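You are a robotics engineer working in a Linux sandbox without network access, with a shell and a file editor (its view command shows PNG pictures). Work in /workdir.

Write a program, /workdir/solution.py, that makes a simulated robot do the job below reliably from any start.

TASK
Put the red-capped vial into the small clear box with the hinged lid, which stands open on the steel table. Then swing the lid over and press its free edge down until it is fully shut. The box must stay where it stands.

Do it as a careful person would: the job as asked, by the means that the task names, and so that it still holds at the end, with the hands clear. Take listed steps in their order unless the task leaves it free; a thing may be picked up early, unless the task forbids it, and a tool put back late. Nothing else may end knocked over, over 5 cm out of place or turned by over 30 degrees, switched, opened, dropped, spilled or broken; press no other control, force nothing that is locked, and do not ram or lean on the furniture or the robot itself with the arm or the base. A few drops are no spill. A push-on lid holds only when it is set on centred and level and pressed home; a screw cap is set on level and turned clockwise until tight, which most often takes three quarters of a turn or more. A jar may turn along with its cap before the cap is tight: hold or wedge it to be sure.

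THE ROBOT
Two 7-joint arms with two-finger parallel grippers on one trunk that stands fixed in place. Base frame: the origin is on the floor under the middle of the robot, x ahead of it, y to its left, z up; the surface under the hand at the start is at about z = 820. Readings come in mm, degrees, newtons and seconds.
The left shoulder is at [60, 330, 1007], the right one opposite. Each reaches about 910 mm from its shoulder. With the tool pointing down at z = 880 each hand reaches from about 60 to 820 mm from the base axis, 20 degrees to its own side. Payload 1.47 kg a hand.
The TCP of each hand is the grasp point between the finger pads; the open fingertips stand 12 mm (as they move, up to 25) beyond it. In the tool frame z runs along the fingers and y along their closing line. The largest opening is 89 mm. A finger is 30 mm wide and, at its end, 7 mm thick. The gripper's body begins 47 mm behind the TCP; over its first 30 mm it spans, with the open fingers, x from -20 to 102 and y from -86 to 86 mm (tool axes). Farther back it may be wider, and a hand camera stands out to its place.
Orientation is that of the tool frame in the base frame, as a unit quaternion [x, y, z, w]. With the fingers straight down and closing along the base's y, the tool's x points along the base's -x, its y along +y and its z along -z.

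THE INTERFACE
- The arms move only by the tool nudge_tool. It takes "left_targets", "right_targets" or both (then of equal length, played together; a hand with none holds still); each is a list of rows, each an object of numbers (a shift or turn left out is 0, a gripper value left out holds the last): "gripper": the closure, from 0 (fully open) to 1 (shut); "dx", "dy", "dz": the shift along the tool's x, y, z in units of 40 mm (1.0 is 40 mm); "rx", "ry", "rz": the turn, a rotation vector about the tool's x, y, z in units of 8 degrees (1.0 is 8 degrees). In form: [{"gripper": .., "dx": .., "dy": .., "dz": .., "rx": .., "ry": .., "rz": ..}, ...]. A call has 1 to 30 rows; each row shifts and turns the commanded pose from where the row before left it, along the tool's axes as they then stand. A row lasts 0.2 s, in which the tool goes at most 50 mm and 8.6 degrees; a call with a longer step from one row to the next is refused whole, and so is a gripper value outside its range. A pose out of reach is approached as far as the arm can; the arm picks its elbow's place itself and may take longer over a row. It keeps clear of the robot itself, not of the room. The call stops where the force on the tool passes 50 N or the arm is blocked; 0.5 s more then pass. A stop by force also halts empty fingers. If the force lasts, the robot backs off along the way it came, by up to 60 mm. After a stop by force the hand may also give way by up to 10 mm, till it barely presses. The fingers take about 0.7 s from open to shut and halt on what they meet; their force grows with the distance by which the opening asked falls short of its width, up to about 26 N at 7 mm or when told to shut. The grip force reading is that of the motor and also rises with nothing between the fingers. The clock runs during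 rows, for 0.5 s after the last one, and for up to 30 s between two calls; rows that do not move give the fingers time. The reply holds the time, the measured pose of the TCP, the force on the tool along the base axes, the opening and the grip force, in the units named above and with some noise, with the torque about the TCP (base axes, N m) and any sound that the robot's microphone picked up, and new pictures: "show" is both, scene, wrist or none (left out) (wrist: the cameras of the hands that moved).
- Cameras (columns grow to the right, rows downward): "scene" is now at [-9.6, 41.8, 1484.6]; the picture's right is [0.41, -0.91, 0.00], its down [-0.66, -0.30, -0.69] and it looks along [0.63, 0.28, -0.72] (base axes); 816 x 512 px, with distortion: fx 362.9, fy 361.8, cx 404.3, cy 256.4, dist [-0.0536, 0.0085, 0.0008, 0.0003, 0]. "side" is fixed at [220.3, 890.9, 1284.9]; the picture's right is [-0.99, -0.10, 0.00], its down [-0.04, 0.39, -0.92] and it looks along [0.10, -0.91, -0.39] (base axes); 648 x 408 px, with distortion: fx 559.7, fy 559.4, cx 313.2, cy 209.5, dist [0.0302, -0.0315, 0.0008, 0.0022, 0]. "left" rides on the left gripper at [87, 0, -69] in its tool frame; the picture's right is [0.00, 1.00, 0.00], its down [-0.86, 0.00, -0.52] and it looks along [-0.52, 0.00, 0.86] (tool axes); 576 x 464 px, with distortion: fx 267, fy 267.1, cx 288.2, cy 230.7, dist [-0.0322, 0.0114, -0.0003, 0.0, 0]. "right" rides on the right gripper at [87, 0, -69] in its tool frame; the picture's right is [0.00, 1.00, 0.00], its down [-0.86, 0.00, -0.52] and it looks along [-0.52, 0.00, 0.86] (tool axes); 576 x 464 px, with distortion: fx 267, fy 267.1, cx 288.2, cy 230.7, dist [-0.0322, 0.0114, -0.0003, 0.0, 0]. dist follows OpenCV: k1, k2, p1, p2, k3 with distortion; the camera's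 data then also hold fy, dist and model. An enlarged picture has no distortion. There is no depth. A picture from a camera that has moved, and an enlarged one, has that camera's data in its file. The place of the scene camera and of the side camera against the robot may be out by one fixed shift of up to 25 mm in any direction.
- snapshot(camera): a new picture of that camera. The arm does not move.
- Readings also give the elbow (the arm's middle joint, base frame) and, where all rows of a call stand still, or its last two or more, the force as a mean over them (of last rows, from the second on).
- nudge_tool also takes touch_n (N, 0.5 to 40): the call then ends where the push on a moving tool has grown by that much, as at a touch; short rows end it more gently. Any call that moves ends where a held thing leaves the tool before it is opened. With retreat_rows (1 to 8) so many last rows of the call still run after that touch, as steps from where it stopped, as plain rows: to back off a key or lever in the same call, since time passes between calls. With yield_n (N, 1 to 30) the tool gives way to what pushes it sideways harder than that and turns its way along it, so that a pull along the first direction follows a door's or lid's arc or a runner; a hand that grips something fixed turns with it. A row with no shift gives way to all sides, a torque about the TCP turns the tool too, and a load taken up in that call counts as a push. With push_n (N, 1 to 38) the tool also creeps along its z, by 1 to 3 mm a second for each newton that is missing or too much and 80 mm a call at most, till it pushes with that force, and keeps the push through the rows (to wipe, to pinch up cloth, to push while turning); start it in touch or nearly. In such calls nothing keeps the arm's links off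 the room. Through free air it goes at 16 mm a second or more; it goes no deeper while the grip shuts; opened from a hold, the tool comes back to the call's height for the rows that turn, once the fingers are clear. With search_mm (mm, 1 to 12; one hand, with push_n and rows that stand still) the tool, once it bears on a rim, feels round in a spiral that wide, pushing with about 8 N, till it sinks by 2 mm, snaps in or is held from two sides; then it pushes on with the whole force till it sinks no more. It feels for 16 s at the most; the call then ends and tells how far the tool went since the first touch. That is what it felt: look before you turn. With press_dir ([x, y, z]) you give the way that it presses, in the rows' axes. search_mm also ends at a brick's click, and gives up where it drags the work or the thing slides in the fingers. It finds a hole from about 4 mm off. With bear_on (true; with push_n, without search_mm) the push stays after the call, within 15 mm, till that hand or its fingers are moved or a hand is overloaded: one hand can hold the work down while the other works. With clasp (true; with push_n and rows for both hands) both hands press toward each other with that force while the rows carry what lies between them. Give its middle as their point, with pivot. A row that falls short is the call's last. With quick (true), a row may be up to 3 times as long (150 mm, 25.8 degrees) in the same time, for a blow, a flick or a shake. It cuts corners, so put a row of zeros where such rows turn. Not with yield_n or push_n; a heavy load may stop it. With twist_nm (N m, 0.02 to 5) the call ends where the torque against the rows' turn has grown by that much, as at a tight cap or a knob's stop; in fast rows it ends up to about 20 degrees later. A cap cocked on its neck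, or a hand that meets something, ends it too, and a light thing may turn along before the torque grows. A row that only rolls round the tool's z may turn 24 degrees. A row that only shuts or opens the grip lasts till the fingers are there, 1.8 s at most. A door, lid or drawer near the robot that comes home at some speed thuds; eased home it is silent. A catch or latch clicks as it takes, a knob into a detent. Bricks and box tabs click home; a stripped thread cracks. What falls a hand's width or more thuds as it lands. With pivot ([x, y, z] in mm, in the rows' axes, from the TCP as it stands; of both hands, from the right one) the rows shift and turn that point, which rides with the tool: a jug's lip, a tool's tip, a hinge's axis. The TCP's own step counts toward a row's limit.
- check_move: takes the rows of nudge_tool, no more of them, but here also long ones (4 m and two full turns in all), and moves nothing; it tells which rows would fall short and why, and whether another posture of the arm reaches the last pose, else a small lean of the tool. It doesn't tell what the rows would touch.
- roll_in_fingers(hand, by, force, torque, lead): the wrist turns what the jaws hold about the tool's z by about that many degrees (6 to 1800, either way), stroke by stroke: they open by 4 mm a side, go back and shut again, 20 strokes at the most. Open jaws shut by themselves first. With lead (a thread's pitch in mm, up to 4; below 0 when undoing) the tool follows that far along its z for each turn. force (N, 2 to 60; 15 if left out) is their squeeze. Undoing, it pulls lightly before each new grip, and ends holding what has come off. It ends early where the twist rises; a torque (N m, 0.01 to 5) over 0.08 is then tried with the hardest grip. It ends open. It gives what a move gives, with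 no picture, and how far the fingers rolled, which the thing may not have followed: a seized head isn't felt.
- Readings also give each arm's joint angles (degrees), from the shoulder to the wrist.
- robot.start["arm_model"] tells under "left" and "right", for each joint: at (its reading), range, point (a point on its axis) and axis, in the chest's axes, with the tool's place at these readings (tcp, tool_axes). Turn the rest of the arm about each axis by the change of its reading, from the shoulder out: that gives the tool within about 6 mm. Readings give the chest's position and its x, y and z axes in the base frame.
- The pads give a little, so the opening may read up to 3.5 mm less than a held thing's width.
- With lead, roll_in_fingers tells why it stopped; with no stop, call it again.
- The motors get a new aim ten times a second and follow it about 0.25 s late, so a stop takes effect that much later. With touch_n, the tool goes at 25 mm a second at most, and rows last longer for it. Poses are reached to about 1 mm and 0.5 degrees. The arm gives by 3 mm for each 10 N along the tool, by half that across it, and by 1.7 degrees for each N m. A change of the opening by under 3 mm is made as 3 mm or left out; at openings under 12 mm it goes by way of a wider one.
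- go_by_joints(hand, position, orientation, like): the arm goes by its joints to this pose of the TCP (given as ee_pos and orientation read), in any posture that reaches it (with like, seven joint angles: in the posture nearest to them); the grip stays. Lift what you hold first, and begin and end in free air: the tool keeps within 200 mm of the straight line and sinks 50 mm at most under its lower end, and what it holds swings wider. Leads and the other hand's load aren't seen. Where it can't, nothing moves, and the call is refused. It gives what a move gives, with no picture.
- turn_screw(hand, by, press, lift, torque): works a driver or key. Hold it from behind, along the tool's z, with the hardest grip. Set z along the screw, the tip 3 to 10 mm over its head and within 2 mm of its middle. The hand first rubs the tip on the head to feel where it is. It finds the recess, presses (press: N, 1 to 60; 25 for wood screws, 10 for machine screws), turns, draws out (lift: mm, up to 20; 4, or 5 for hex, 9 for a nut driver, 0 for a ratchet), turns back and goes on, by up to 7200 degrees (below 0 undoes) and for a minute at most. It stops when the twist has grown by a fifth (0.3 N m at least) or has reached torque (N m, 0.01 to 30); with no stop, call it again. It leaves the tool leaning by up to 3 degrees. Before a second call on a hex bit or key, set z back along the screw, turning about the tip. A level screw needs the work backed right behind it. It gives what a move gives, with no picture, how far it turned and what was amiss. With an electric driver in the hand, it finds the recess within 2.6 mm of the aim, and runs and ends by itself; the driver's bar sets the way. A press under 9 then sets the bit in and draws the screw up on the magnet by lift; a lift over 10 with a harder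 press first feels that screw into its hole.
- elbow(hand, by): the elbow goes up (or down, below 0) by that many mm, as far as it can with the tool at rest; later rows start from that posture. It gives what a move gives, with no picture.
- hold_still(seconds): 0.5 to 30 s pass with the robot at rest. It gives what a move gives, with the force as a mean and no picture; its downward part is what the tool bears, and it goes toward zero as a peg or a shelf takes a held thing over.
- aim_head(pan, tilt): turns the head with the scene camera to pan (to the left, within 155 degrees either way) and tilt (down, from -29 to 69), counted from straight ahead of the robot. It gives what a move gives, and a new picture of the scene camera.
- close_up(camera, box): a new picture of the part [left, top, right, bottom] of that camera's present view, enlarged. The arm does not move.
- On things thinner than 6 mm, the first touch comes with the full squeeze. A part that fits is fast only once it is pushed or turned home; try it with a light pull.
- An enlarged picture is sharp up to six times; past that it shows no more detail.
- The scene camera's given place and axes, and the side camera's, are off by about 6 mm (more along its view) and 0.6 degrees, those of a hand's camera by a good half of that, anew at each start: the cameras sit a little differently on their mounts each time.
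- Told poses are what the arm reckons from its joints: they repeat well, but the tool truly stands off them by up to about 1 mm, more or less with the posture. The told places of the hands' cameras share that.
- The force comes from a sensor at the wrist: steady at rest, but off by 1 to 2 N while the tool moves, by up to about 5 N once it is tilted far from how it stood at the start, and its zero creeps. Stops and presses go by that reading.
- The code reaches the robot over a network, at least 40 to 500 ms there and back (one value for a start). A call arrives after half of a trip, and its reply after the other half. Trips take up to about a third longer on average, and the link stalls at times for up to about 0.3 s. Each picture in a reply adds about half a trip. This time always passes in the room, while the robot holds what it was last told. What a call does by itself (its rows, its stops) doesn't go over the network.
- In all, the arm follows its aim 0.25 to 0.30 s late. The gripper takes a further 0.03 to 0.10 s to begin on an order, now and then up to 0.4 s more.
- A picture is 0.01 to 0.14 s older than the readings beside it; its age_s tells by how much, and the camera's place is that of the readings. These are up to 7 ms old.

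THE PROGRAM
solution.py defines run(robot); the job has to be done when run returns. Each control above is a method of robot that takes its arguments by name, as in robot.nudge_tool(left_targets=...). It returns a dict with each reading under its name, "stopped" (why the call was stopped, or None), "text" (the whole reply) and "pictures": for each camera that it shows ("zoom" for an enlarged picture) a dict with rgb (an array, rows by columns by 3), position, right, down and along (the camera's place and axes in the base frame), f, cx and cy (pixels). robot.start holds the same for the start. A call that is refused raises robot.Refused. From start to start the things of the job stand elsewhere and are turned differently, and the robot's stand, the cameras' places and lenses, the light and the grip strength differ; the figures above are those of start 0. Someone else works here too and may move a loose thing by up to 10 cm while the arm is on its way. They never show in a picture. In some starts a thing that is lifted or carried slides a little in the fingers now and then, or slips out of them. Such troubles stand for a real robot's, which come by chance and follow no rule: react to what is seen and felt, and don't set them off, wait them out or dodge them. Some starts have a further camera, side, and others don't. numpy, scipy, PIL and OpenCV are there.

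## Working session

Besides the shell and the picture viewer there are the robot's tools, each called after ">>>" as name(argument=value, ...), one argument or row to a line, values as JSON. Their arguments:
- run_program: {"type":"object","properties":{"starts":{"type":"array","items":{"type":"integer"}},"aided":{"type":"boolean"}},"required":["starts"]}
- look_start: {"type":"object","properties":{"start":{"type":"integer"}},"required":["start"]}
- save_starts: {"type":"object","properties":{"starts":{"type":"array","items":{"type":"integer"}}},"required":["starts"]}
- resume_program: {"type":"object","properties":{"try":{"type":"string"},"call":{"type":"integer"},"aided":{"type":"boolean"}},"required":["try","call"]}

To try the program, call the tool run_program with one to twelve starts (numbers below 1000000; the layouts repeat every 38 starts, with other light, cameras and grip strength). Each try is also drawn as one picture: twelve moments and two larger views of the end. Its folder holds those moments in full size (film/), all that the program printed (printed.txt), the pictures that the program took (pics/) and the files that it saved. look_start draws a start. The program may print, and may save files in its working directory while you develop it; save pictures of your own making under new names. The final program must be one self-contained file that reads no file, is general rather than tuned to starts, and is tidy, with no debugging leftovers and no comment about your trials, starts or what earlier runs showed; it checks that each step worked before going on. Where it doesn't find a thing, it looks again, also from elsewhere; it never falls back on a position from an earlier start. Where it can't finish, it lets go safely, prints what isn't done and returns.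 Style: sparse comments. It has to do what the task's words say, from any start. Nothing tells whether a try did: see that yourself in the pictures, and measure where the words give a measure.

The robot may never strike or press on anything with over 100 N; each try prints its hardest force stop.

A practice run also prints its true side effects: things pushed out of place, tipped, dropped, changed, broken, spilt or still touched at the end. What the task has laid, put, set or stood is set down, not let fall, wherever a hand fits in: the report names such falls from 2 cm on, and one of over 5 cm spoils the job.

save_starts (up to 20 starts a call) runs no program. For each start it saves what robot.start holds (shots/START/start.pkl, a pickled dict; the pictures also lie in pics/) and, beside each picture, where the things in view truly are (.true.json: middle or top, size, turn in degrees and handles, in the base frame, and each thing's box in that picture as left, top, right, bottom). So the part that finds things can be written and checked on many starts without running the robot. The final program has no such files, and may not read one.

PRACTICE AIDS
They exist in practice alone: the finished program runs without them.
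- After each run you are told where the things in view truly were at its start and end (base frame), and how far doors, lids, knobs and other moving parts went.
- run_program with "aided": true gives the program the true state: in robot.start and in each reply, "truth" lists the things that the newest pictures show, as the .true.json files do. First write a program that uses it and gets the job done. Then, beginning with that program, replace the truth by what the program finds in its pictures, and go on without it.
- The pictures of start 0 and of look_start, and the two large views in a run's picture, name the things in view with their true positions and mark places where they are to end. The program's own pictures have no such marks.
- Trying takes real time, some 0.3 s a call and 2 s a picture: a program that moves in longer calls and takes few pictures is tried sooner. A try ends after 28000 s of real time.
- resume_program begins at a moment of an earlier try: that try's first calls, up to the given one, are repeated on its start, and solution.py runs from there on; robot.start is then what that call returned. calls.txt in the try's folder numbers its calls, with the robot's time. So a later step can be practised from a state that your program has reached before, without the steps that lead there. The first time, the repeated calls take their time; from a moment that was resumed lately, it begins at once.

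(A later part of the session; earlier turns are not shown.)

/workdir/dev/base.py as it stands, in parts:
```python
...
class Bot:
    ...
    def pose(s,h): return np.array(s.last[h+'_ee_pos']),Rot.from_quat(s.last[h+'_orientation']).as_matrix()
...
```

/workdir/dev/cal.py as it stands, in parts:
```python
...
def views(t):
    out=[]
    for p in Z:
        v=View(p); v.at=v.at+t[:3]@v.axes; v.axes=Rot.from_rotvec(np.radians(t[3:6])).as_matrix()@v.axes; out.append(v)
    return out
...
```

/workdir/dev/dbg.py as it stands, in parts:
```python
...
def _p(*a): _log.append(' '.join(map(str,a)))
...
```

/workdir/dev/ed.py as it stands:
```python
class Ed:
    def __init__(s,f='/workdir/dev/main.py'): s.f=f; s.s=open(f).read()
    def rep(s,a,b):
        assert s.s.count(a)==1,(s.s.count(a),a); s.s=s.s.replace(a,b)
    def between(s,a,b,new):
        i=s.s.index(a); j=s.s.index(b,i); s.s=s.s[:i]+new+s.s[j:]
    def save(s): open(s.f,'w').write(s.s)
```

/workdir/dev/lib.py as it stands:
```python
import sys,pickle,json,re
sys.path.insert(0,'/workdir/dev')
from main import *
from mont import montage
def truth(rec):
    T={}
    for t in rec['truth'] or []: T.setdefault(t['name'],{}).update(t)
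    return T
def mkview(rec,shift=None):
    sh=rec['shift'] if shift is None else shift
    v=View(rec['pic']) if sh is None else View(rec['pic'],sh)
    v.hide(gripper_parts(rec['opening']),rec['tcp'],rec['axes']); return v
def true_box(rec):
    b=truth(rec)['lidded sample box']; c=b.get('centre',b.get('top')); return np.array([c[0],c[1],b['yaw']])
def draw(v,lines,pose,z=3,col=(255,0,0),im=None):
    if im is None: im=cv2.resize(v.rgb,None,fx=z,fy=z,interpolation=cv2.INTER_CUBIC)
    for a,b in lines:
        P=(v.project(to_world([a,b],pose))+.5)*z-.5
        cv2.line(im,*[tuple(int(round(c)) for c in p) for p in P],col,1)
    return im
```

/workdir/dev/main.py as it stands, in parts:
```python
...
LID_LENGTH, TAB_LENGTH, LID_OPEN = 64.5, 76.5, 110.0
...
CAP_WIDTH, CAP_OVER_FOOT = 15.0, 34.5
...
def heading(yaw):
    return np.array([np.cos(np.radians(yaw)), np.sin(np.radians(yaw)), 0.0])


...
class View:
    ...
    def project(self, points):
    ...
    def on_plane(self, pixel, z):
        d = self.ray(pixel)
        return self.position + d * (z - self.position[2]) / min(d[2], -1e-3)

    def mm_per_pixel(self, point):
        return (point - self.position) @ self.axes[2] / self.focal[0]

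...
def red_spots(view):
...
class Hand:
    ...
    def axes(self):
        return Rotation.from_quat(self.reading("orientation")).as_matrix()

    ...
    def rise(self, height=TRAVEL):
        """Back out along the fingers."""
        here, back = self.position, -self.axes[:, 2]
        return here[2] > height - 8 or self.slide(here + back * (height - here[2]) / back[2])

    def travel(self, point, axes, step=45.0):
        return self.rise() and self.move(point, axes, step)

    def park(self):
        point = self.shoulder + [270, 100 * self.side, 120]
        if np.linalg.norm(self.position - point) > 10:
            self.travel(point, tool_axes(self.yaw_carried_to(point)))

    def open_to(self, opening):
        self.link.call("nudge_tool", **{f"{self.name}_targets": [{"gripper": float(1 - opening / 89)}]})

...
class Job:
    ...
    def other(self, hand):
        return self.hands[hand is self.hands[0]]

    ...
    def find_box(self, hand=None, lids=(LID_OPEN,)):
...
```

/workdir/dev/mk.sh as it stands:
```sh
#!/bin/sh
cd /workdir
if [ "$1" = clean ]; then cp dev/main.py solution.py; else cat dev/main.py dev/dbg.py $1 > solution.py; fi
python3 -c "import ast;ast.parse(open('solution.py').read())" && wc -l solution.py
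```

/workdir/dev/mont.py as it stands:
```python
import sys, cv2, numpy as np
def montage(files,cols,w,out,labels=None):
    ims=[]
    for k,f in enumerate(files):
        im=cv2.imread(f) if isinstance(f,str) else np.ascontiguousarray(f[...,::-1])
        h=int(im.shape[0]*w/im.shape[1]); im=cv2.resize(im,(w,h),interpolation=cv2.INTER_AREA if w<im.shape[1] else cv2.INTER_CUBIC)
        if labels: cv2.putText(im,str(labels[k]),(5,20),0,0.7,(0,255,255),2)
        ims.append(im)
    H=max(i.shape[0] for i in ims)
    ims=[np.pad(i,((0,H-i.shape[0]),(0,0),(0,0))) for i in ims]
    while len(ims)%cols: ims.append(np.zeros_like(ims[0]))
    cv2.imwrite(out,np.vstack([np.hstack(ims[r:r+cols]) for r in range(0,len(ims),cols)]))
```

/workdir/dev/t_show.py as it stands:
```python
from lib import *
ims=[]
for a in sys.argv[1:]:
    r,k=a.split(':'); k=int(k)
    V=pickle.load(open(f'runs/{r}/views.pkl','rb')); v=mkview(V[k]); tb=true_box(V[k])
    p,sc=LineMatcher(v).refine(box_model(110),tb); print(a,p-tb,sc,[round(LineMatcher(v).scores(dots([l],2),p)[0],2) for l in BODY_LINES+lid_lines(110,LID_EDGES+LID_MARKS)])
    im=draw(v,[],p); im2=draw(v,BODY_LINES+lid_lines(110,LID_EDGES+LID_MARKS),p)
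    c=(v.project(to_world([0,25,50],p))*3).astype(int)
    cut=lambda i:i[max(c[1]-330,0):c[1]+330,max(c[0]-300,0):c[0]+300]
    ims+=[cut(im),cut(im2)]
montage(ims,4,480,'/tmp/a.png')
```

```bash
cd /workdir; for s in 61 62 63 64; do echo "== $s"; sed -n '/DROPPED/,$p' runs/011_start$s/trace.txt | grep -E "DROPPED|TRUE|read_vial|pick|set_down|plan_grasp" | sed 's/ box \[.*//; s/(.*) -> /-> /' | awk '{k=$0; sub(/^#[0-9]+ +/,"",k); if(k!=p) print; p=k}' | cut -c1-110 | head -22; done; grep -B3 -A3 DROPPED runs/011_start62/trace.txt | cut -c1-150
```

```text
== 61
DROPPED at [ 461.2 -102.4  994.4]
#27       TRUE vial [460.0, -118.0, 839.0] 0
#29 read_vial -> Vial([ 462.4 -117.4  854.5] ax=[0. 0. 1.] n=138)
#29 plan_grasp -> Grasp([ 464.  -118.8  859.3] yaw=-40 lean=8 w=16.0 o=36.0)
#32       TRUE vial [460.0, -118.0, 839.0] 0
#40 pick -> True
#43       TRUE vial [471.0, 158.0, 975.0] 1
#45       TRUE vial [464.0, 166.0, 907.0] 1
#49 set_down -> True
#52       TRUE vial [459.0, 172.0, 843.0] 0
#54 read_vial -> Vial([459.7 174.6 854.5] ax=[0. 0. 1.] n=764)
#56       TRUE vial [459.0, 172.0, 843.0] 0
#69       TRUE vial [460.0, 172.0, 843.0] 0
== 62
DROPPED at [550.  -32.4 995.3]
#27       TRUE vial [-122.0, 110.0, 8.0] 91
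#29       TRUE vial [-154.0, 97.0, 8.0] 91
#29 read_vial -> None
#31       TRUE vial [-154.0, 97.0, 8.0] 91
#33 read_vial -> None
#35       TRUE vial [-154.0, 97.0, 8.0] 91
#37 read_vial -> None
#39       TRUE vial [-154.0, 97.0, 8.0] 91
#41 read_vial -> None
#43       TRUE vial [-154.0, 97.0, 8.0] 91
#45 read_vial -> None
#47       TRUE vial [-154.0, 97.0, 8.0] 91
#49 read_vial -> None
#52       TRUE vial [-154.0, 97.0, 8.0] 91
== 63
DROPPED at [457.1 110.6 996.5]
#27       TRUE vial [473.0, 53.0, 839.0] 0
#29 read_vial -> Vial([473.2  52.1 854.5] ax=[0. 0. 1.] n=765)
#31       TRUE vial [473.0, 53.0, 839.0] 0
#33 read_vial -> Vial([473.4  52.9 854.5] ax=[0. 0. 1.] n=659)
#33 plan_grasp -> Grasp([475.3  54.  859.3] yaw=30 lean=8 w=16.0 o=36.0)
#36       TRUE vial [473.0, 53.0, 839.0] 0
#44 pick -> True
#47       TRUE vial [447.0, 189.0, 975.0] 0
#49       TRUE vial [441.0, 183.0, 908.0] 0
#53 set_down -> True
#56       TRUE vial [434.0, 177.0, 843.0] 0
#58 read_vial -> Vial([433.3 175.6 854.5] ax=[0. 0. 1.] n=1119)
#60       TRUE vial [434.0, 177.0, 843.0] 0
#73       TRUE vial [435.0, 177.0, 843.0] 0
== 64
DROPPED at [439.4 132.7 995.1]
#24       TRUE vial [430.0, 60.0, 828.0] 91
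#26 read_vial -> None
#28       TRUE vial [430.0, 60.0, 828.0] 91
#30 read_vial -> Vial([426.5  43.6 828. ] ax=[-0.26 -0.97  0.  ] n=264)
#32       TRUE vial [430.0, 60.0, 828.0] 91
#34 read_vial -> None
#36       TRUE vial [430.0, 60.0, 828.0] 91
#38 read_vial -> None
#40       TRUE vial [430.0, 60.0, 828.0] 91
#42 read_vial -> Vial([427.2  43.5 828. ] ax=[-0.31 -0.95  0.  ] n=825)
#42 plan_grasp -> Grasp([430.6  54.  849.2] yaw=-108 lean=12 w=16.0 o=36.0)
#45       TRUE vial [430.0, 60.0, 828.0] 91
#53 pick -> True
#56       TRUE vial [459.0, 265.0, 973.0] 91
#58       TRUE vial [445.0, 254.0, 894.0] 91
#62 set_down -> True
#65       TRUE vial [436.0, 247.0, 832.0] 91
#67 read_vial -> Vial([447.1 257.1 828. ] ax=[0.81 0.59 0.  ] n=1123)
#69       TRUE vial [436.0, 247.0, 832.0] 91
#82       TRUE vial [437.0, 246.0, 832.0] 91
#23     mv right 3  [492.4, -15.2, 995.9] F [0.0, -0.2, -0.4] w 15.7 J7 -139.1 t 41.7  
#24     mv right 3  [549.8, -32.4, 995.4] F [-0.4, -0.4, 0.3] w 35.3 J7 -146.2 t 43.0  ['heard: thud, thud, thud']
#25     mv right 1  [550.0, -32.4, 995.3] F [-0.1, -0.2, 0.0] w 0.0 J7 -146.1 t 44.3  
DROPPED at [550.  -32.4 995.3]
#25 put_in_box () -> None
#26     mv right 2  [554.1, 7.0, 995.3] F [0.1, -0.3, -0.1] w 0.0 J7 -143.3 t 45.4  
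#27       TRUE vial [-122.0, 110.0, 8.0] 91 box [614.0, -54.0, 843.0] -133.0 lid 110.1
```

```bash
cd /workdir; cat > dev/t_ly.py <<'E'
from lib import *
r=sys.argv[1]; V=pickle.load(open(f'runs/{r}/views.pkl','rb')); ims=[]
for k in map(int,sys.argv[2:]):
    v=mkview(V[k]); t=truth(V[k])['red-capped vial']; c=np.array(t['centre']); p=v.project(c).astype(int)
    sp=[s for s in red_spots(v) if np.linalg.norm(s.pixel-p)<40]; sc=v.mm_per_pixel(c)
    print(k,p,[(np.round(v.on_plane(s.pixel,828),1).tolist(),round(s.length*sc,1),round(s.width*sc,1),round(s.redness,2)) for s in sp])
    im=np.pad(v.rgb,((50,50),(50,50),(0,0)))[max(p[1],0):p[1]+100,max(p[0],0):p[0]+100]
    if im.size: ims.append(im)
montage(ims,6,240,'/tmp/a.png')
E
python3 dev/t_ly.py 011_start64 24 26 28 30 32 34 36 38 40 42 45; grep -E "^#(2[3-9]|3[0-9]|4[0-2]) +mv" runs/011_start64/trace.txt | cut -c1-60
```

```text
24 [313 203] [([429.4, 57.6, 828.0], np.float64(16.9), np.float64(3.6), 0.36), ([425.5, 43.7, 828.0], np.float64(14.8), np.float64(5.3), 0.63)]
26 [396 203] [([428.8, 56.4, 828.0], np.float64(15.2), np.float64(4.1), 0.46), ([425.1, 43.4, 828.0], np.float64(15.2), np.float64(5.9), 0.64)]
28 [237  90] [([426.3, 43.4, 828.0], np.float64(17.0), np.float64(6.8), 0.68), ([431.5, 57.8, 828.0], np.float64(15.9), np.float64(2.9), 0.52)]
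30 [339  90] [([426.7, 43.9, 828.0], np.float64(16.0), np.float64(6.9), 0.67), ([431.3, 58.2, 828.0], np.float64(15.7), np.float64(2.7), 0.5)]
32 [220 177] [([431.9, 60.1, 828.0], np.float64(16.0), np.float64(3.0), 0.42), ([427.5, 45.1, 828.0], np.float64(15.5), np.float64(6.2), 0.65)]
34 [309 179] [([430.4, 59.1, 828.0], np.float64(16.7), np.float64(3.2), 0.38), ([426.7, 44.8, 828.0], np.float64(15.5), np.float64(5.7), 0.65)]
36 [227 166] [([431.7, 59.7, 828.0], np.float64(16.6), np.float64(3.3), 0.38), ([427.1, 44.5, 828.0], np.float64(15.7), np.float64(6.1), 0.66)]
38 [318 165] [([430.4, 59.2, 828.0], np.float64(16.8), np.float64(3.2), 0.4), ([426.4, 45.0, 828.0], np.float64(16.1), np.float64(5.3), 0.66)]
40 [231 191] [([426.8, 43.1, 828.0], np.float64(16.0), np.float64(8.9), 0.65), ([433.0, 58.9, 828.0], np.float64(14.1), np.float64(3.5), 0.4)]
42 [315 191] [([427.6, 43.9, 828.0], np.float64(15.8), np.float64(9.3), 0.66), ([433.0, 60.1, 828.0], np.float64(14.7), np.float64(3.3), 0.44)]
45 [286 179] [([426.6, 42.9, 828.0], np.float64(15.9), np.float64(12.0), 0.66), ([432.4, 60.3, 828.0], np.float64(16.4), np.float64(3.8), 0.39)]
#23     mv left 2  [447.3, 93.3, 994.6] F [-0.3, -0.5, 0.5] 
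#25     mv left 3  [431.3, 172.3, 995.2] F [-0.3, -0.1, 0.0]
#27     mv left 16  [399.3, 134.7, 995.6] F [-0.1, 0.0, 0.6]
#29     mv left 3  [480.3, 130.9, 994.0] F [-0.1, 0.0, -0.3]
#31     mv left 14  [421.4, 3.7, 996.0] F [-0.2, -0.1, -0.3]
#33     mv left 3  [431.2, 83.9, 994.4] F [-0.7, 0.0, -0.1] 
#35     mv left 2  [409.5, 14.3, 995.4] F [-0.1, -0.2, -0.2]
#37     mv left 3  [423.1, 94.0, 995.4] F [-0.5, 0.2, 0.0] w
#39     mv left 16  [379.9, 70.3, 995.2] F [-0.3, -0.1, 0.2]
#41     mv left 3  [452.9, 36.4, 994.2] F [-0.2, 0.2, 0.3] w
```

View /tmp/a.png

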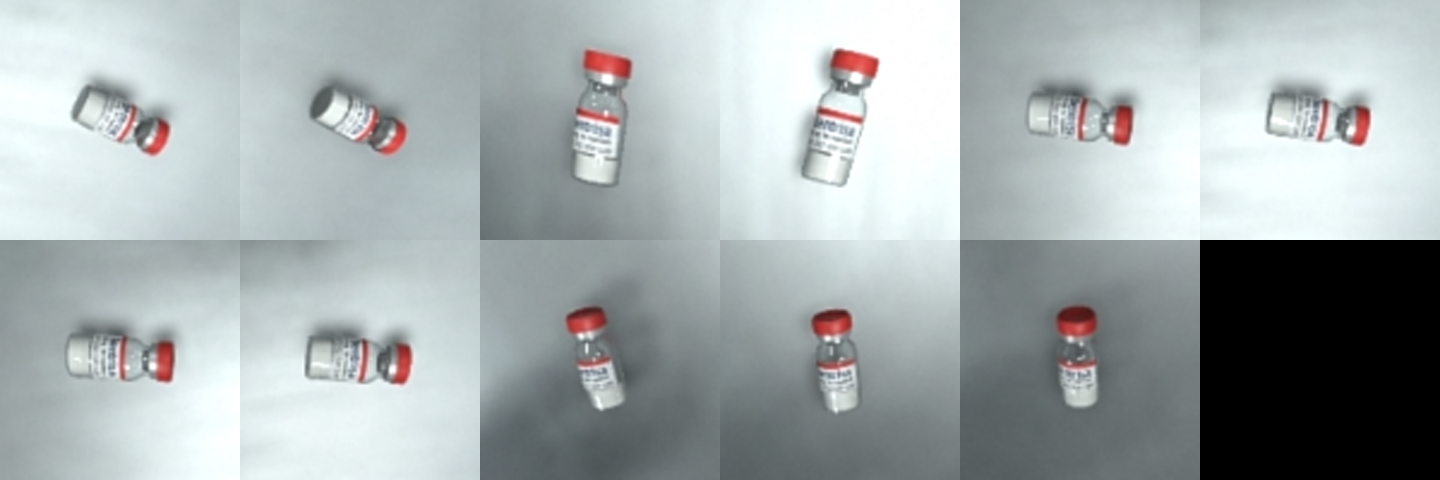

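```bash
cd /workdir; grep cap_shift runs/011_start64/trace.txt | sed 's/.*-> //' | tr '\n' ' '; cd dev; python3 - <<'E'
from ed import Ed
e=Ed()
e.rep("(CAP_WIDTH - spot.width * scale) / 9)","(CAP_WIDTH - spot.width * scale) / 11.5)")
e.rep('''        back = -axes[:, 2]
        arrived = self.holder.travel(''','''        back = -axes[:, 2]
        self.other(self.holder).park()
        arrived = self.holder.travel(''')
e.rep('''            hand.open_to(89)
            self.find_box(hand, (LID_OPEN''','''            hand.rise()
            hand.open_to(89)
            self.find_box(hand, (LID_OPEN''')
e.rep("np.linalg.norm(shift) < 8 else None","np.linalg.norm(shift) < 6 else None")
e.save()
E
cd ..; python3 dev/t_lid.py | grep find | sed 's/\.0//g' | cut -c1-130
cat > dev/x_moved.py <<'E'

# pretend that things stood elsewhere when they were surveyed
_st=dict(v=0,b=0,l=0)
_fv=Job.find_vial
def _find_vial(self,last):
    h,v=_fv(self,last); rng=np.random.default_rng(int(v.cap[0]*10))
    if not _st['v']:
        _st['v']=1; d=heading(rng.uniform(0,360))*rng.uniform(20,100); v.cap=v.cap+d; v.clutter=v.clutter+d; _p('FAKE vial',d)
    return h,v
Job.find_vial=_find_vial
def _fake(self,key):
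    if not _st[key]:
        _st[key]=1; rng=np.random.default_rng(int(self.box.pose[0]*10)+len(_log))
        d=heading(rng.uniform(0,360))*rng.uniform(10,100); d[2]=rng.uniform(-30,30); self.box.pose=self.box.pose+d; _p('FAKE box',d)
_pib=Job.put_in_box
def _put(self): _fake(self,'b'); return _pib(self)
Job.put_in_box=_put
_sap=Job.swing_and_press
def _sw(self,h): _fake(self,'l'); return _sap(self,h)
Job.swing_and_press=_sw
_lls=Job.lid_looks_shut
def _ll(self,h):
    r=_lls(self,h); _st['n']=_st.get('n',0)+1
    return r and _st['n']>1
Job.lid_looks_shut=_ll
E
dev/mk.sh dev/x_moved.py
```

```text
[ 0.8 -0.   0. ] [ 0.1 -0.4  0. ] [ 0.3 -1.3  0. ] [ 0.4 -1.3  0. ] [-0.6 -0.6  0. ] [-0.8 -0.4  0. ] [-1.5 -0.4  0. ] [-2.  -0.5  0. ]    find [(0, 0.7, [1, 2, 360]), (30, 0.53, [1, 0, 182]), (85, 0.45, [1, 0, 182]), (110, 0.51, [1, 2, 180])]
   find [(0, 0.8, [1, 0, 360]), (30, 0.62, [1, 0, 180]), (85, 0.51, [2, -2, 180]), (110, 0.53, [1, 2, 178])]
   find [(0, 0.81, [1, -1, 360]), (30, 0.61, [2, -2, 179]), (85, 0.5, [2, -0, 180]), (110, 0.53, [1, 2, 180])]
   find [(0, 0.79, [1, -1, 359]), (30, 0.59, [1, -2, 179]), (85, 0.48, [2, -1, 181]), (110, 0.52, [1, 0, 180])]
   find [(0, 0.59, [0, 1, 363]), (30, 0.49, [1, 1, 3]), (85, 0.44, [1, 14, 170]), (110, 0.51, [-1, 16, 170])]
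   find [(0, 0.73, [0, 0, 362]), (30, 0.53, [1, 0, 182]), (85, 0.47, [2, 0, 182]), (110, 0.52, [0, 0, 184])]
   find [(0, 0.83, [1, -0, 0]), (30, 0.63, [1, -0, 180]), (85, 0.5, [2, 0, 181]), (110, 0.58, [0, -0, 180])]
   find [(0, 0.86, [2, -1, 360]), (30, 0.64, [2, -2, 180]), (85, 0.51, [2, -0, 182]), (110, 0.6, [1, -1, 180])]
   find [(0, 0.76, [0, 4, 360]), (30, 0.58, [-2, 2, 180]), (85, 0.55, [2, 4, 181]), (110, 0.57, [-0, 2, 180])]
   find [(0, 0.8, [-0, 1, 359]), (30, 0.62, [-2, -1, 180]), (85, 0.57, [0, 0, 180]), (110, 0.6, [0, 0, 180])]
   find [(0, 0.76, [0, 3, 360]), (30, 0.58, [-0, 3, 360]), (85, 0.53, [-0, 2, 180]), (110, 0.6, [-0, 3, 181])]
   find [(0, 0.77, [0, -0, 360]), (30, 0.58, [-0, 0, 359]), (85, 0.5, [-0, -1, 180]), (110, 0.57, [-0, -0, 181])]
1065 solution.py
```

>>> run_program(
  starts=[65,66,67,68],
  aided=true,
)

```text
start 65: the program ran to its end; ended at 125 s after 86 calls; force stops 0; side effects: none; picture: runs/012_start65/film.png
truly, at the start (base frame, mm): red-capped vial middle [544.0, -187.0, 839.0], turned -87.0 degrees; lidded sample box top [452.0, -51.0, 823.0], turned 102.0 degrees; sample box lid middle [406.0, -60.0, 900.0], turned to 110.1 degrees (shut 0.0, open 115.0); front dust flap middle [586.0, 70.0, 873.0], turned to 112.0 degrees (shut 0.0, open 150.0); lidded sample box middle [452.0, -51.0, 843.0], turned 102.0 degrees; packed vial middle [606.0, 80.0, 841.0], turned 153.0 degrees; packed vial middle [608.0, 63.0, 841.0], turned -75.0 degrees; carton lid middle [652.0, 45.0, 877.0], turned to 125.0 degrees (shut 0.0, open 165.0); flip-off cap middle [630.0, 155.0, 856.0], turned -90.0 degrees; packed vial middle [627.0, 82.0, 841.0], turned 81.0 degrees; packed vial middle [629.0,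 65.0, 841.0], turned -37.0 degrees; green-capped vial middle [630.0, 155.0, 837.0], turned -90.0 degrees; packed vial middle [649.0, 83.0, 841.0], turned 39.0 degrees; packed vial middle [650.0, 66.0, 841.0], turned 126.0 degrees; filled carton middle [650.0, 75.0, 840.0], turned -86.0 degrees; rear dust flap middle [670.0, -30.0, 873.0], turned to 118.0 degrees (shut 0.0, open 150.0)
truly, at the end (base frame, mm): red-capped vial middle [453.0, -50.0, 843.0], turned -69.0 degrees; lidded sample box top [453.0, -50.0, 823.0], turned 102.0 degrees; sample box lid middle [456.0, -50.0, 868.0], turned to -0.0 degrees (shut 0.0, open 115.0); lidded sample box middle [453.0, -50.0, 843.0], turned 102.0 degrees; front dust flap middle [586.0, 70.0, 873.0], turned to 112.0 degrees (shut 0.0, open 150.0); carton lid middle [652.0, 45.0, 877.0], turned to 125.0 degrees (shut 0.0, open 165.0); rear dust flap middle [670.0, -30.0, 873.0], turned to 118.0 degrees (shut 0.0, open 150.0); packed vial middle [608.0, 63.0, 841.0], turned -75.0 degrees; packed vial middle [606.0, 80.0, 841.0], turned 153.0 degrees; front dust flap middle [661.0, -159.0, 873.0], turned to 112.0 degrees (shut 0.0, open 150.0); packed vial middle [629.0, 65.0, 841.0], turned -37.0 degrees; carton lid middle [695.0, -97.0, 877.0], turned to 125.0 degrees (shut 0.0, open 165.0); packed vial middle [627.0, 82.0, 841.0], turned 81.0 degrees; empty carton middle [665.0, -95.0, 840.0], turned -4.0 degrees; packed vial middle [650.0, 66.0, 841.0], turned 126.0 degrees; packed vial middle [649.0, 83.0, 841.0], turned 39.0 degrees
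truly, parts that move: sample box lid turns from 0 (shut) to 115 (open) degrees: 110.1 at the start, -0 to 110.1 on the way, -0 at the end; front dust flap turns from 0 (shut) to 150 (open) degrees: 112 at the start, 112 to 112 on the way, 112 at the end; carton lid turns from 0 (shut) to 165 (open) degrees: 125 at the start, 125 to 125 on the way, 125 at the end; rear dust flap turns from 0 (shut) to 150 (open) degrees: 118 at the start, 118 to 118 on the way, 118 at the end; front dust flap turns from 0 (shut) to 150 (open) degrees: 112 at the start, 112 to 112 on the way, 112 at the end; kitchen scale tare button slides from 0 (shut) to 2 (open) mm: -0 at the start, -0 to -0 on the way, -0 at the end; front dust flap turns from 0 (shut) to 150 (open) degrees: 112 at the start, 112 to 112 on the way, 112 at the end; front dust flap turns from 0 (shut) to 150 (open) degrees: 112 at the start, 112 to 112 on the way, 112 at the end
Done: the vial is in the box and the lid is shut.

start 66: the program ran to its end; ended at 128 s after 91 calls; force stops 0; side effects: none; picture: runs/012_start66/film.png
truly, at the start (base frame, mm): red-capped vial middle [373.0, -158.0, 839.0], turned 67.0 degrees; lidded sample box top [606.0, 164.0, 823.0], turned -47.0 degrees; sample box lid middle [640.0, 196.0, 900.0], turned to 110.1 degrees (shut 0.0, open 115.0); lidded sample box middle [606.0, 164.0, 843.0], turned -47.0 degrees; front dust flap middle [678.0, 70.0, 873.0], turned to 112.0 degrees (shut 0.0, open 150.0); front dust flap middle [688.0, 411.0, 873.0], turned to 112.0 degrees (shut 0.0, open 150.0); carton drawer middle [487.0, 164.0, 700.0], slid to 0.0 (shut 0.0, open 300.0); packed vial middle [700.0, 63.0, 841.0], turned -75.0 degrees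; flip-off cap middle [722.0, 155.0, 856.0], turned -90.0 degrees; packed vial middle [698.0, 80.0, 841.0], turned 153.0 degrees; carton lid middle [744.0, 45.0, 877.0], turned to 125.0 degrees (shut 0.0, open 165.0); front dust flap middle [753.0, -159.0, 873.0], turned to 112.0 degrees (shut 0.0, open 150.0); green-capped vial middle [722.0, 155.0, 837.0], turned -90.0 degrees; rear dust flap middle [762.0, -30.0, 873.0], turned to 118.0 degrees (shut 0.0, open 150.0); packed vial middle [721.0, 65.0, 841.0], turned -37.0 degrees; carton lid middle [752.0, 382.0, 877.0], turned to 125.0 degrees (shut 0.0, open 165.0)
truly, at the end (base frame, mm): red-capped vial middle [607.0, 163.0, 843.0], turned 109.0 degrees; lidded sample box top [607.0, 164.0, 823.0], turned -47.0 degrees; sample box lid middle [605.0, 162.0, 868.0], turned to -0.0 degrees (shut 0.0, open 115.0); front dust flap middle [678.0, 70.0, 873.0], turned to 112.0 degrees (shut 0.0, open 150.0); lidded sample box middle [607.0, 164.0, 843.0], turned -47.0 degrees; flip-off cap middle [722.0, 155.0, 856.0], turned -90.0 degrees; packed vial middle [698.0, 80.0, 841.0], turned 153.0 degrees; packed vial middle [700.0, 63.0, 841.0], turned -75.0 degrees; green-capped vial middle [722.0, 155.0, 837.0], turned -90.0 degrees; packed vial middle [719.0, 82.0, 841.0], turned 81.0 degrees; carton lid middle [744.0, 45.0, 877.0], turned to 125.0 degrees (shut 0.0, open 165.0); packed vial middle [721.0, 65.0, 841.0], turned -37.0 degrees; packed vial middle [741.0, 83.0, 841.0], turned 39.0 degrees; packed vial middle [742.0, 66.0, 841.0], turned 126.0 degrees; filled carton middle [742.0, 75.0, 840.0], turned -86.0 degrees; packed vial middle [764.0, 85.0, 841.0], turned -176.0 degrees
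truly, parts that move: sample box lid turns from 0 (shut) to 115 (open) degrees: 110.1 at the start, -0 to 110.1 on the way, -0 at the end; front dust flap turns from 0 (shut) to 150 (open) degrees: 112 at the start, 112 to 112 on the way, 112 at the end; front dust flap turns from 0 (shut) to 150 (open) degrees: 112 at the start, 112 to 112 on the way, 112 at the end; carton drawer slides from 0 (shut) to 300 (open) mm: 0 at the start, 0 to 0 on the way, 0 at the end; carton lid turns from 0 (shut) to 165 (open) degrees: 125 at the start, 125 to 125 on the way, 125 at the end; front dust flap turns from 0 (shut) to 150 (open) degrees: 112 at the start, 112 to 112 on the way, 112 at the end; rear dust flap turns from 0 (shut) to 150 (open) degrees: 118 at the start, 118 to 118 on the way, 118 at the end; carton lid turns from 0 (shut) to 165 (open) degrees: 125 at the start, 125 to 125 on the way, 125 at the end
Done: the vial is in the box and the lid is shut.

start 67: the program ran to its end; ended at 273 s after 141 calls; force stops 0; side effects: none; picture: runs/012_start67/film.png
truly, at the start (base frame, mm): red-capped vial middle [387.0, -232.0, 839.0], turned 66.0 degrees; lidded sample box top [481.0, 4.0, 823.0], turned 84.0 degrees; sample box lid middle [435.0, 9.0, 900.0], turned to 110.1 degrees (shut 0.0, open 115.0); front dust flap middle [637.0, -109.0, 873.0], turned to 112.0 degrees (shut 0.0, open 150.0); transparent box middle [641.0, -230.0, 847.0], turned -88.0 degrees; lidded sample box middle [481.0, 4.0, 843.0], turned 84.0 degrees; front dust flap middle [562.0, 120.0, 873.0], turned to 112.0 degrees (shut 0.0, open 150.0); vial rack middle [636.0, -375.0, 829.0], turned -90.0 degrees; carton lid middle [671.0, -47.0, 877.0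], turned to 125.0 degrees (shut 0.0, open 165.0); tool drawer middle [487.0, -218.0, 700.0], slid to 0.0 (shut 0.0, open 300.0); packed vial middle [582.0, 130.0, 841.0], turned 153.0 degrees; carton lid middle [628.0, 95.0, 877.0], turned to 125.0 degrees (shut 0.0, open 165.0); packed vial middle [584.0, 113.0, 841.0], turned -75.0 degrees; empty carton middle [641.0, -45.0, 840.0], turned -4.0 degrees; flip-off cap middle [606.0, 205.0, 856.0], turned -90.0 degrees; packed vial middle [603.0, 132.0, 841.0], turned 81.0 degrees
truly, at the end (base frame, mm): red-capped vial middle [482.0, 3.0, 843.0], turned 90.0 degrees; lidded sample box top [481.0, 4.0, 823.0], turned 84.0 degrees; sample box lid middle [484.0, 3.0, 868.0], turned to -0.0 degrees (shut 0.0, open 115.0); front dust flap middle [562.0, 120.0, 873.0], turned to 112.0 degrees (shut 0.0, open 150.0); lidded sample box middle [481.0, 4.0, 843.0], turned 84.0 degrees; packed vial middle [584.0, 113.0, 841.0], turned -75.0 degrees; flip-off cap middle [606.0, 205.0, 856.0], turned -90.0 degrees; packed vial middle [603.0, 132.0, 841.0], turned 81.0 degrees; green-capped vial middle [606.0, 205.0, 837.0], turned -90.0 degrees; packed vial middle [605.0, 115.0, 841.0], turned -37.0 degrees; carton lid middle [628.0, 95.0, 877.0], turned to 125.0 degrees (shut 0.0, open 165.0); carton drawer middle [487.0, 214.0, 700.0], slid to 0.0 (shut 0.0, open 300.0); packed vial middle [625.0, 133.0, 841.0], turned 39.0 degrees; packed vial middle [626.0, 116.0, 841.0], turned 126.0 degrees; filled carton middle [626.0, 125.0, 840.0], turned -86.0 degrees; packed vial middle [648.0, 135.0, 841.0], turned -176.0 degrees
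truly, parts that move: sample box lid turns from 0 (shut) to 115 (open) degrees: 110.1 at the start, -0 to 110.1 on the way, -0 at the end; front dust flap turns from 0 (shut) to 150 (open) degrees: 112 at the start, 112 to 112 on the way, 112 at the end; front dust flap turns from 0 (shut) to 150 (open) degrees: 112 at the start, 112 to 112 on the way, 112 at the end; carton lid turns from 0 (shut) to 165 (open) degrees: 125 at the start, 125 to 125 on the way, 125 at the end; tool drawer slides from 0 (shut) to 300 (open) mm: 0 at the start, 0 to 0 on the way, 0 at the end; carton lid turns from 0 (shut) to 165 (open) degrees: 125 at the start, 125 to 125 on the way, 125 at the end; front dust flap turns from 0 (shut) to 150 (open) degrees: 112 at the start, 112 to 112 on the way, 112 at the end; carton lid turns from 0 (shut) to 165 (open) degrees: 125 at the start, 125 to 125 on the way, 125 at the end
Not done (the box was not found): the lid is not shut.

start 68: the program ran to its end; ended at 159 s after 109 calls; force stops 0; side effects: none; picture: runs/012_start68/film.png
truly, at the start (base frame, mm): red-capped vial middle [452.0, -269.0, 839.0], turned 144.0 degrees; lidded sample box top [407.0, 288.0, 823.0], turned -156.0 degrees; sample box lid middle [426.0, 246.0, 900.0], turned to 110.1 degrees (shut 0.0, open 115.0); lidded sample box middle [407.0, 288.0, 843.0], turned -156.0 degrees; front dust flap middle [613.0, 120.0, 873.0], turned to 112.0 degrees (shut 0.0, open 150.0); front dust flap middle [623.0, 461.0, 873.0], turned to 112.0 degrees (shut 0.0, open 150.0)
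truly, at the end (base frame, mm): red-capped vial middle [410.0, 288.0, 843.0], turned -150.0 degrees; lidded sample box top [409.0, 287.0, 823.0], turned -156.0 degrees; sample box lid middle [408.0, 290.0, 868.0], turned to -0.0 degrees (shut 0.0, open 115.0); lidded sample box middle [409.0, 287.0, 843.0], turned -156.0 degrees; front dust flap middle [613.0, 120.0, 873.0], turned to 112.0 degrees (shut 0.0, open 150.0); flip-off cap middle [657.0, 205.0, 856.0], turned -90.0 degrees; green-capped vial middle [657.0, 205.0, 837.0], turned -90.0 degrees; packed vial middle [633.0, 130.0, 841.0], turned 153.0 degrees; carton drawer middle [487.0, 214.0, 700.0], slid to 0.0 (shut 0.0, open 300.0); packed vial middle [635.0, 113.0, 841.0], turned -75.0 degrees; packed vial middle [654.0, 132.0, 841.0], turned 81.0 degrees; packed vial middle [656.0, 115.0, 841.0], turned -37.0 degrees; oil-stained carton middle [687.0, 462.0, 840.0], turned -90.0 degrees; packed vial middle [676.0, 133.0, 841.0], turned 39.0 degrees; carton lid middle [679.0, 95.0, 877.0], turned to 125.0 degrees (shut 0.0, open 165.0); filled carton middle [677.0, 125.0, 840.0], turned -86.0 degrees
truly, parts that move: sample box lid turns from 0 (shut) to 115 (open) degrees: 110.1 at the start, -0 to 110.1 on the way, -0 at the end; front dust flap turns from 0 (shut) to 150 (open) degrees: 112 at the start, 112 to 112 on the way, 112 at the end; front dust flap turns from 0 (shut) to 150 (open) degrees: 112 at the start, 112 to 112 on the way, 112 at the end; front dust flap turns from 0 (shut) to 150 (open) degrees: 112 at the start, 112 to 112 on the way, 112 at the end; start button slides from 0 (shut) to 4 (open) mm: -0 at the start, -0 to -0 on the way, -0 at the end; carton drawer slides from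 0 (shut) to 300 (open) mm: 0 at the start, 0 to 0 on the way, 0 at the end; carton lid turns from 0 (shut) to 165 (open) degrees: 125 at the start, 125 to 125 on the way, 125 at the end; carton lid turns from 0 (shut) to 165 (open) degrees: 125 at the start, 125 to 125 on the way, 125 at the end
Done: the vial is in the box and the lid is shut.
```

```bash
cd /workdir; sed -n '/swing_and_press.*True/,$p' runs/012_start67/trace.txt | grep -E "find_boxes|inspect_box|lid_gap|swing|hints" | cut -c1-130 | head -14; for s in 65 66 68; do grep -E "swing|lid_looks|inspect_box" runs/012_start$s/trace.txt | sed 's/.*-> //; s/Box(\[[^]]*\]//' | tr '\n' ' '; echo; done; k=$(sed -n '/swing_and_press.*True/,$p' runs/012_start67/trace.txt | grep find_boxes | head -1 | sed 's/#\([0-9]*\).*/\1/'); python3 dev/t_show.py 012_start67:$k >/dev/null
```

```text
#72 swing_and_press (,left) -> True
#75 lid_gap (,[482.3   5.   83.5]) -> -1
#79 find_boxes Box([482.3   5.5 262. ] s=0.42 lid=110.0) next Box([487.8   5.5  84.5] s=0.37 lid=110.0)
#79 inspect_box (,left,[482.3   5.   83.5],110.00) -> None
#81 find_boxes Box([482.8   3.  444.5] s=0.63 lid=0) next Box([482.8   3.5 265. ] s=0.59 lid=0)
#81 inspect_box (,left,[482.3   5.   83.5],0) -> None
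#83 find_boxes Box([483.3   6.5 263.5] s=0.42 lid=85) next Box([482.3   6.5 443. ] s=0.38 lid=85)
#83 inspect_box (,left,[482.3   5.   83.5],85) -> None
#85 find_boxes Box([483.3   3.  266. ] s=0.50 lid=25) next Box([481.8   7.5 444.5] s=0.42 lid=25)
#85 inspect_box (,left,[482.3   5.   83.5],25) -> None
#87 find_boxes Box([423.8   2.5  90.5] s=0.47 lid=55) next Box([423.3 -89.   89.5] s=0.46 lid=55)
#87 inspect_box (,left,[482.3   5.   83.5],55) -> None
#87 box_hints ((,,)) -> ([478.5   4.   85. ],[625.  -24.   80.5],[378.  414.   93.5])
#89 find_boxes Box([481.5   3.5 263.5] s=0.42 lid=110.0) next Box([483.5   6.5  83. ] s=0.40 lid=110.0)
 s=0.84 lid=110.0)  s=0.79 lid=110.0)  s=0.84 lid=110.0)  s=0.83 lid=110.0) False  s=0.84 lid=110.0) True True None  s=0.67 lid=0) True True 
 s=0.87 lid=110.0)  s=0.86 lid=110.0)  s=0.88 lid=110.0)  s=0.88 lid=110.0) False  s=0.87 lid=110.0) True True None  s=0.87 lid=0) True True 
 s=0.89 lid=110.0)  s=0.89 lid=110.0)  s=0.87 lid=110.0)  s=0.87 lid=110.0) False  s=0.86 lid=110.0) True True None  s=0.86 lid=0) True True 
```

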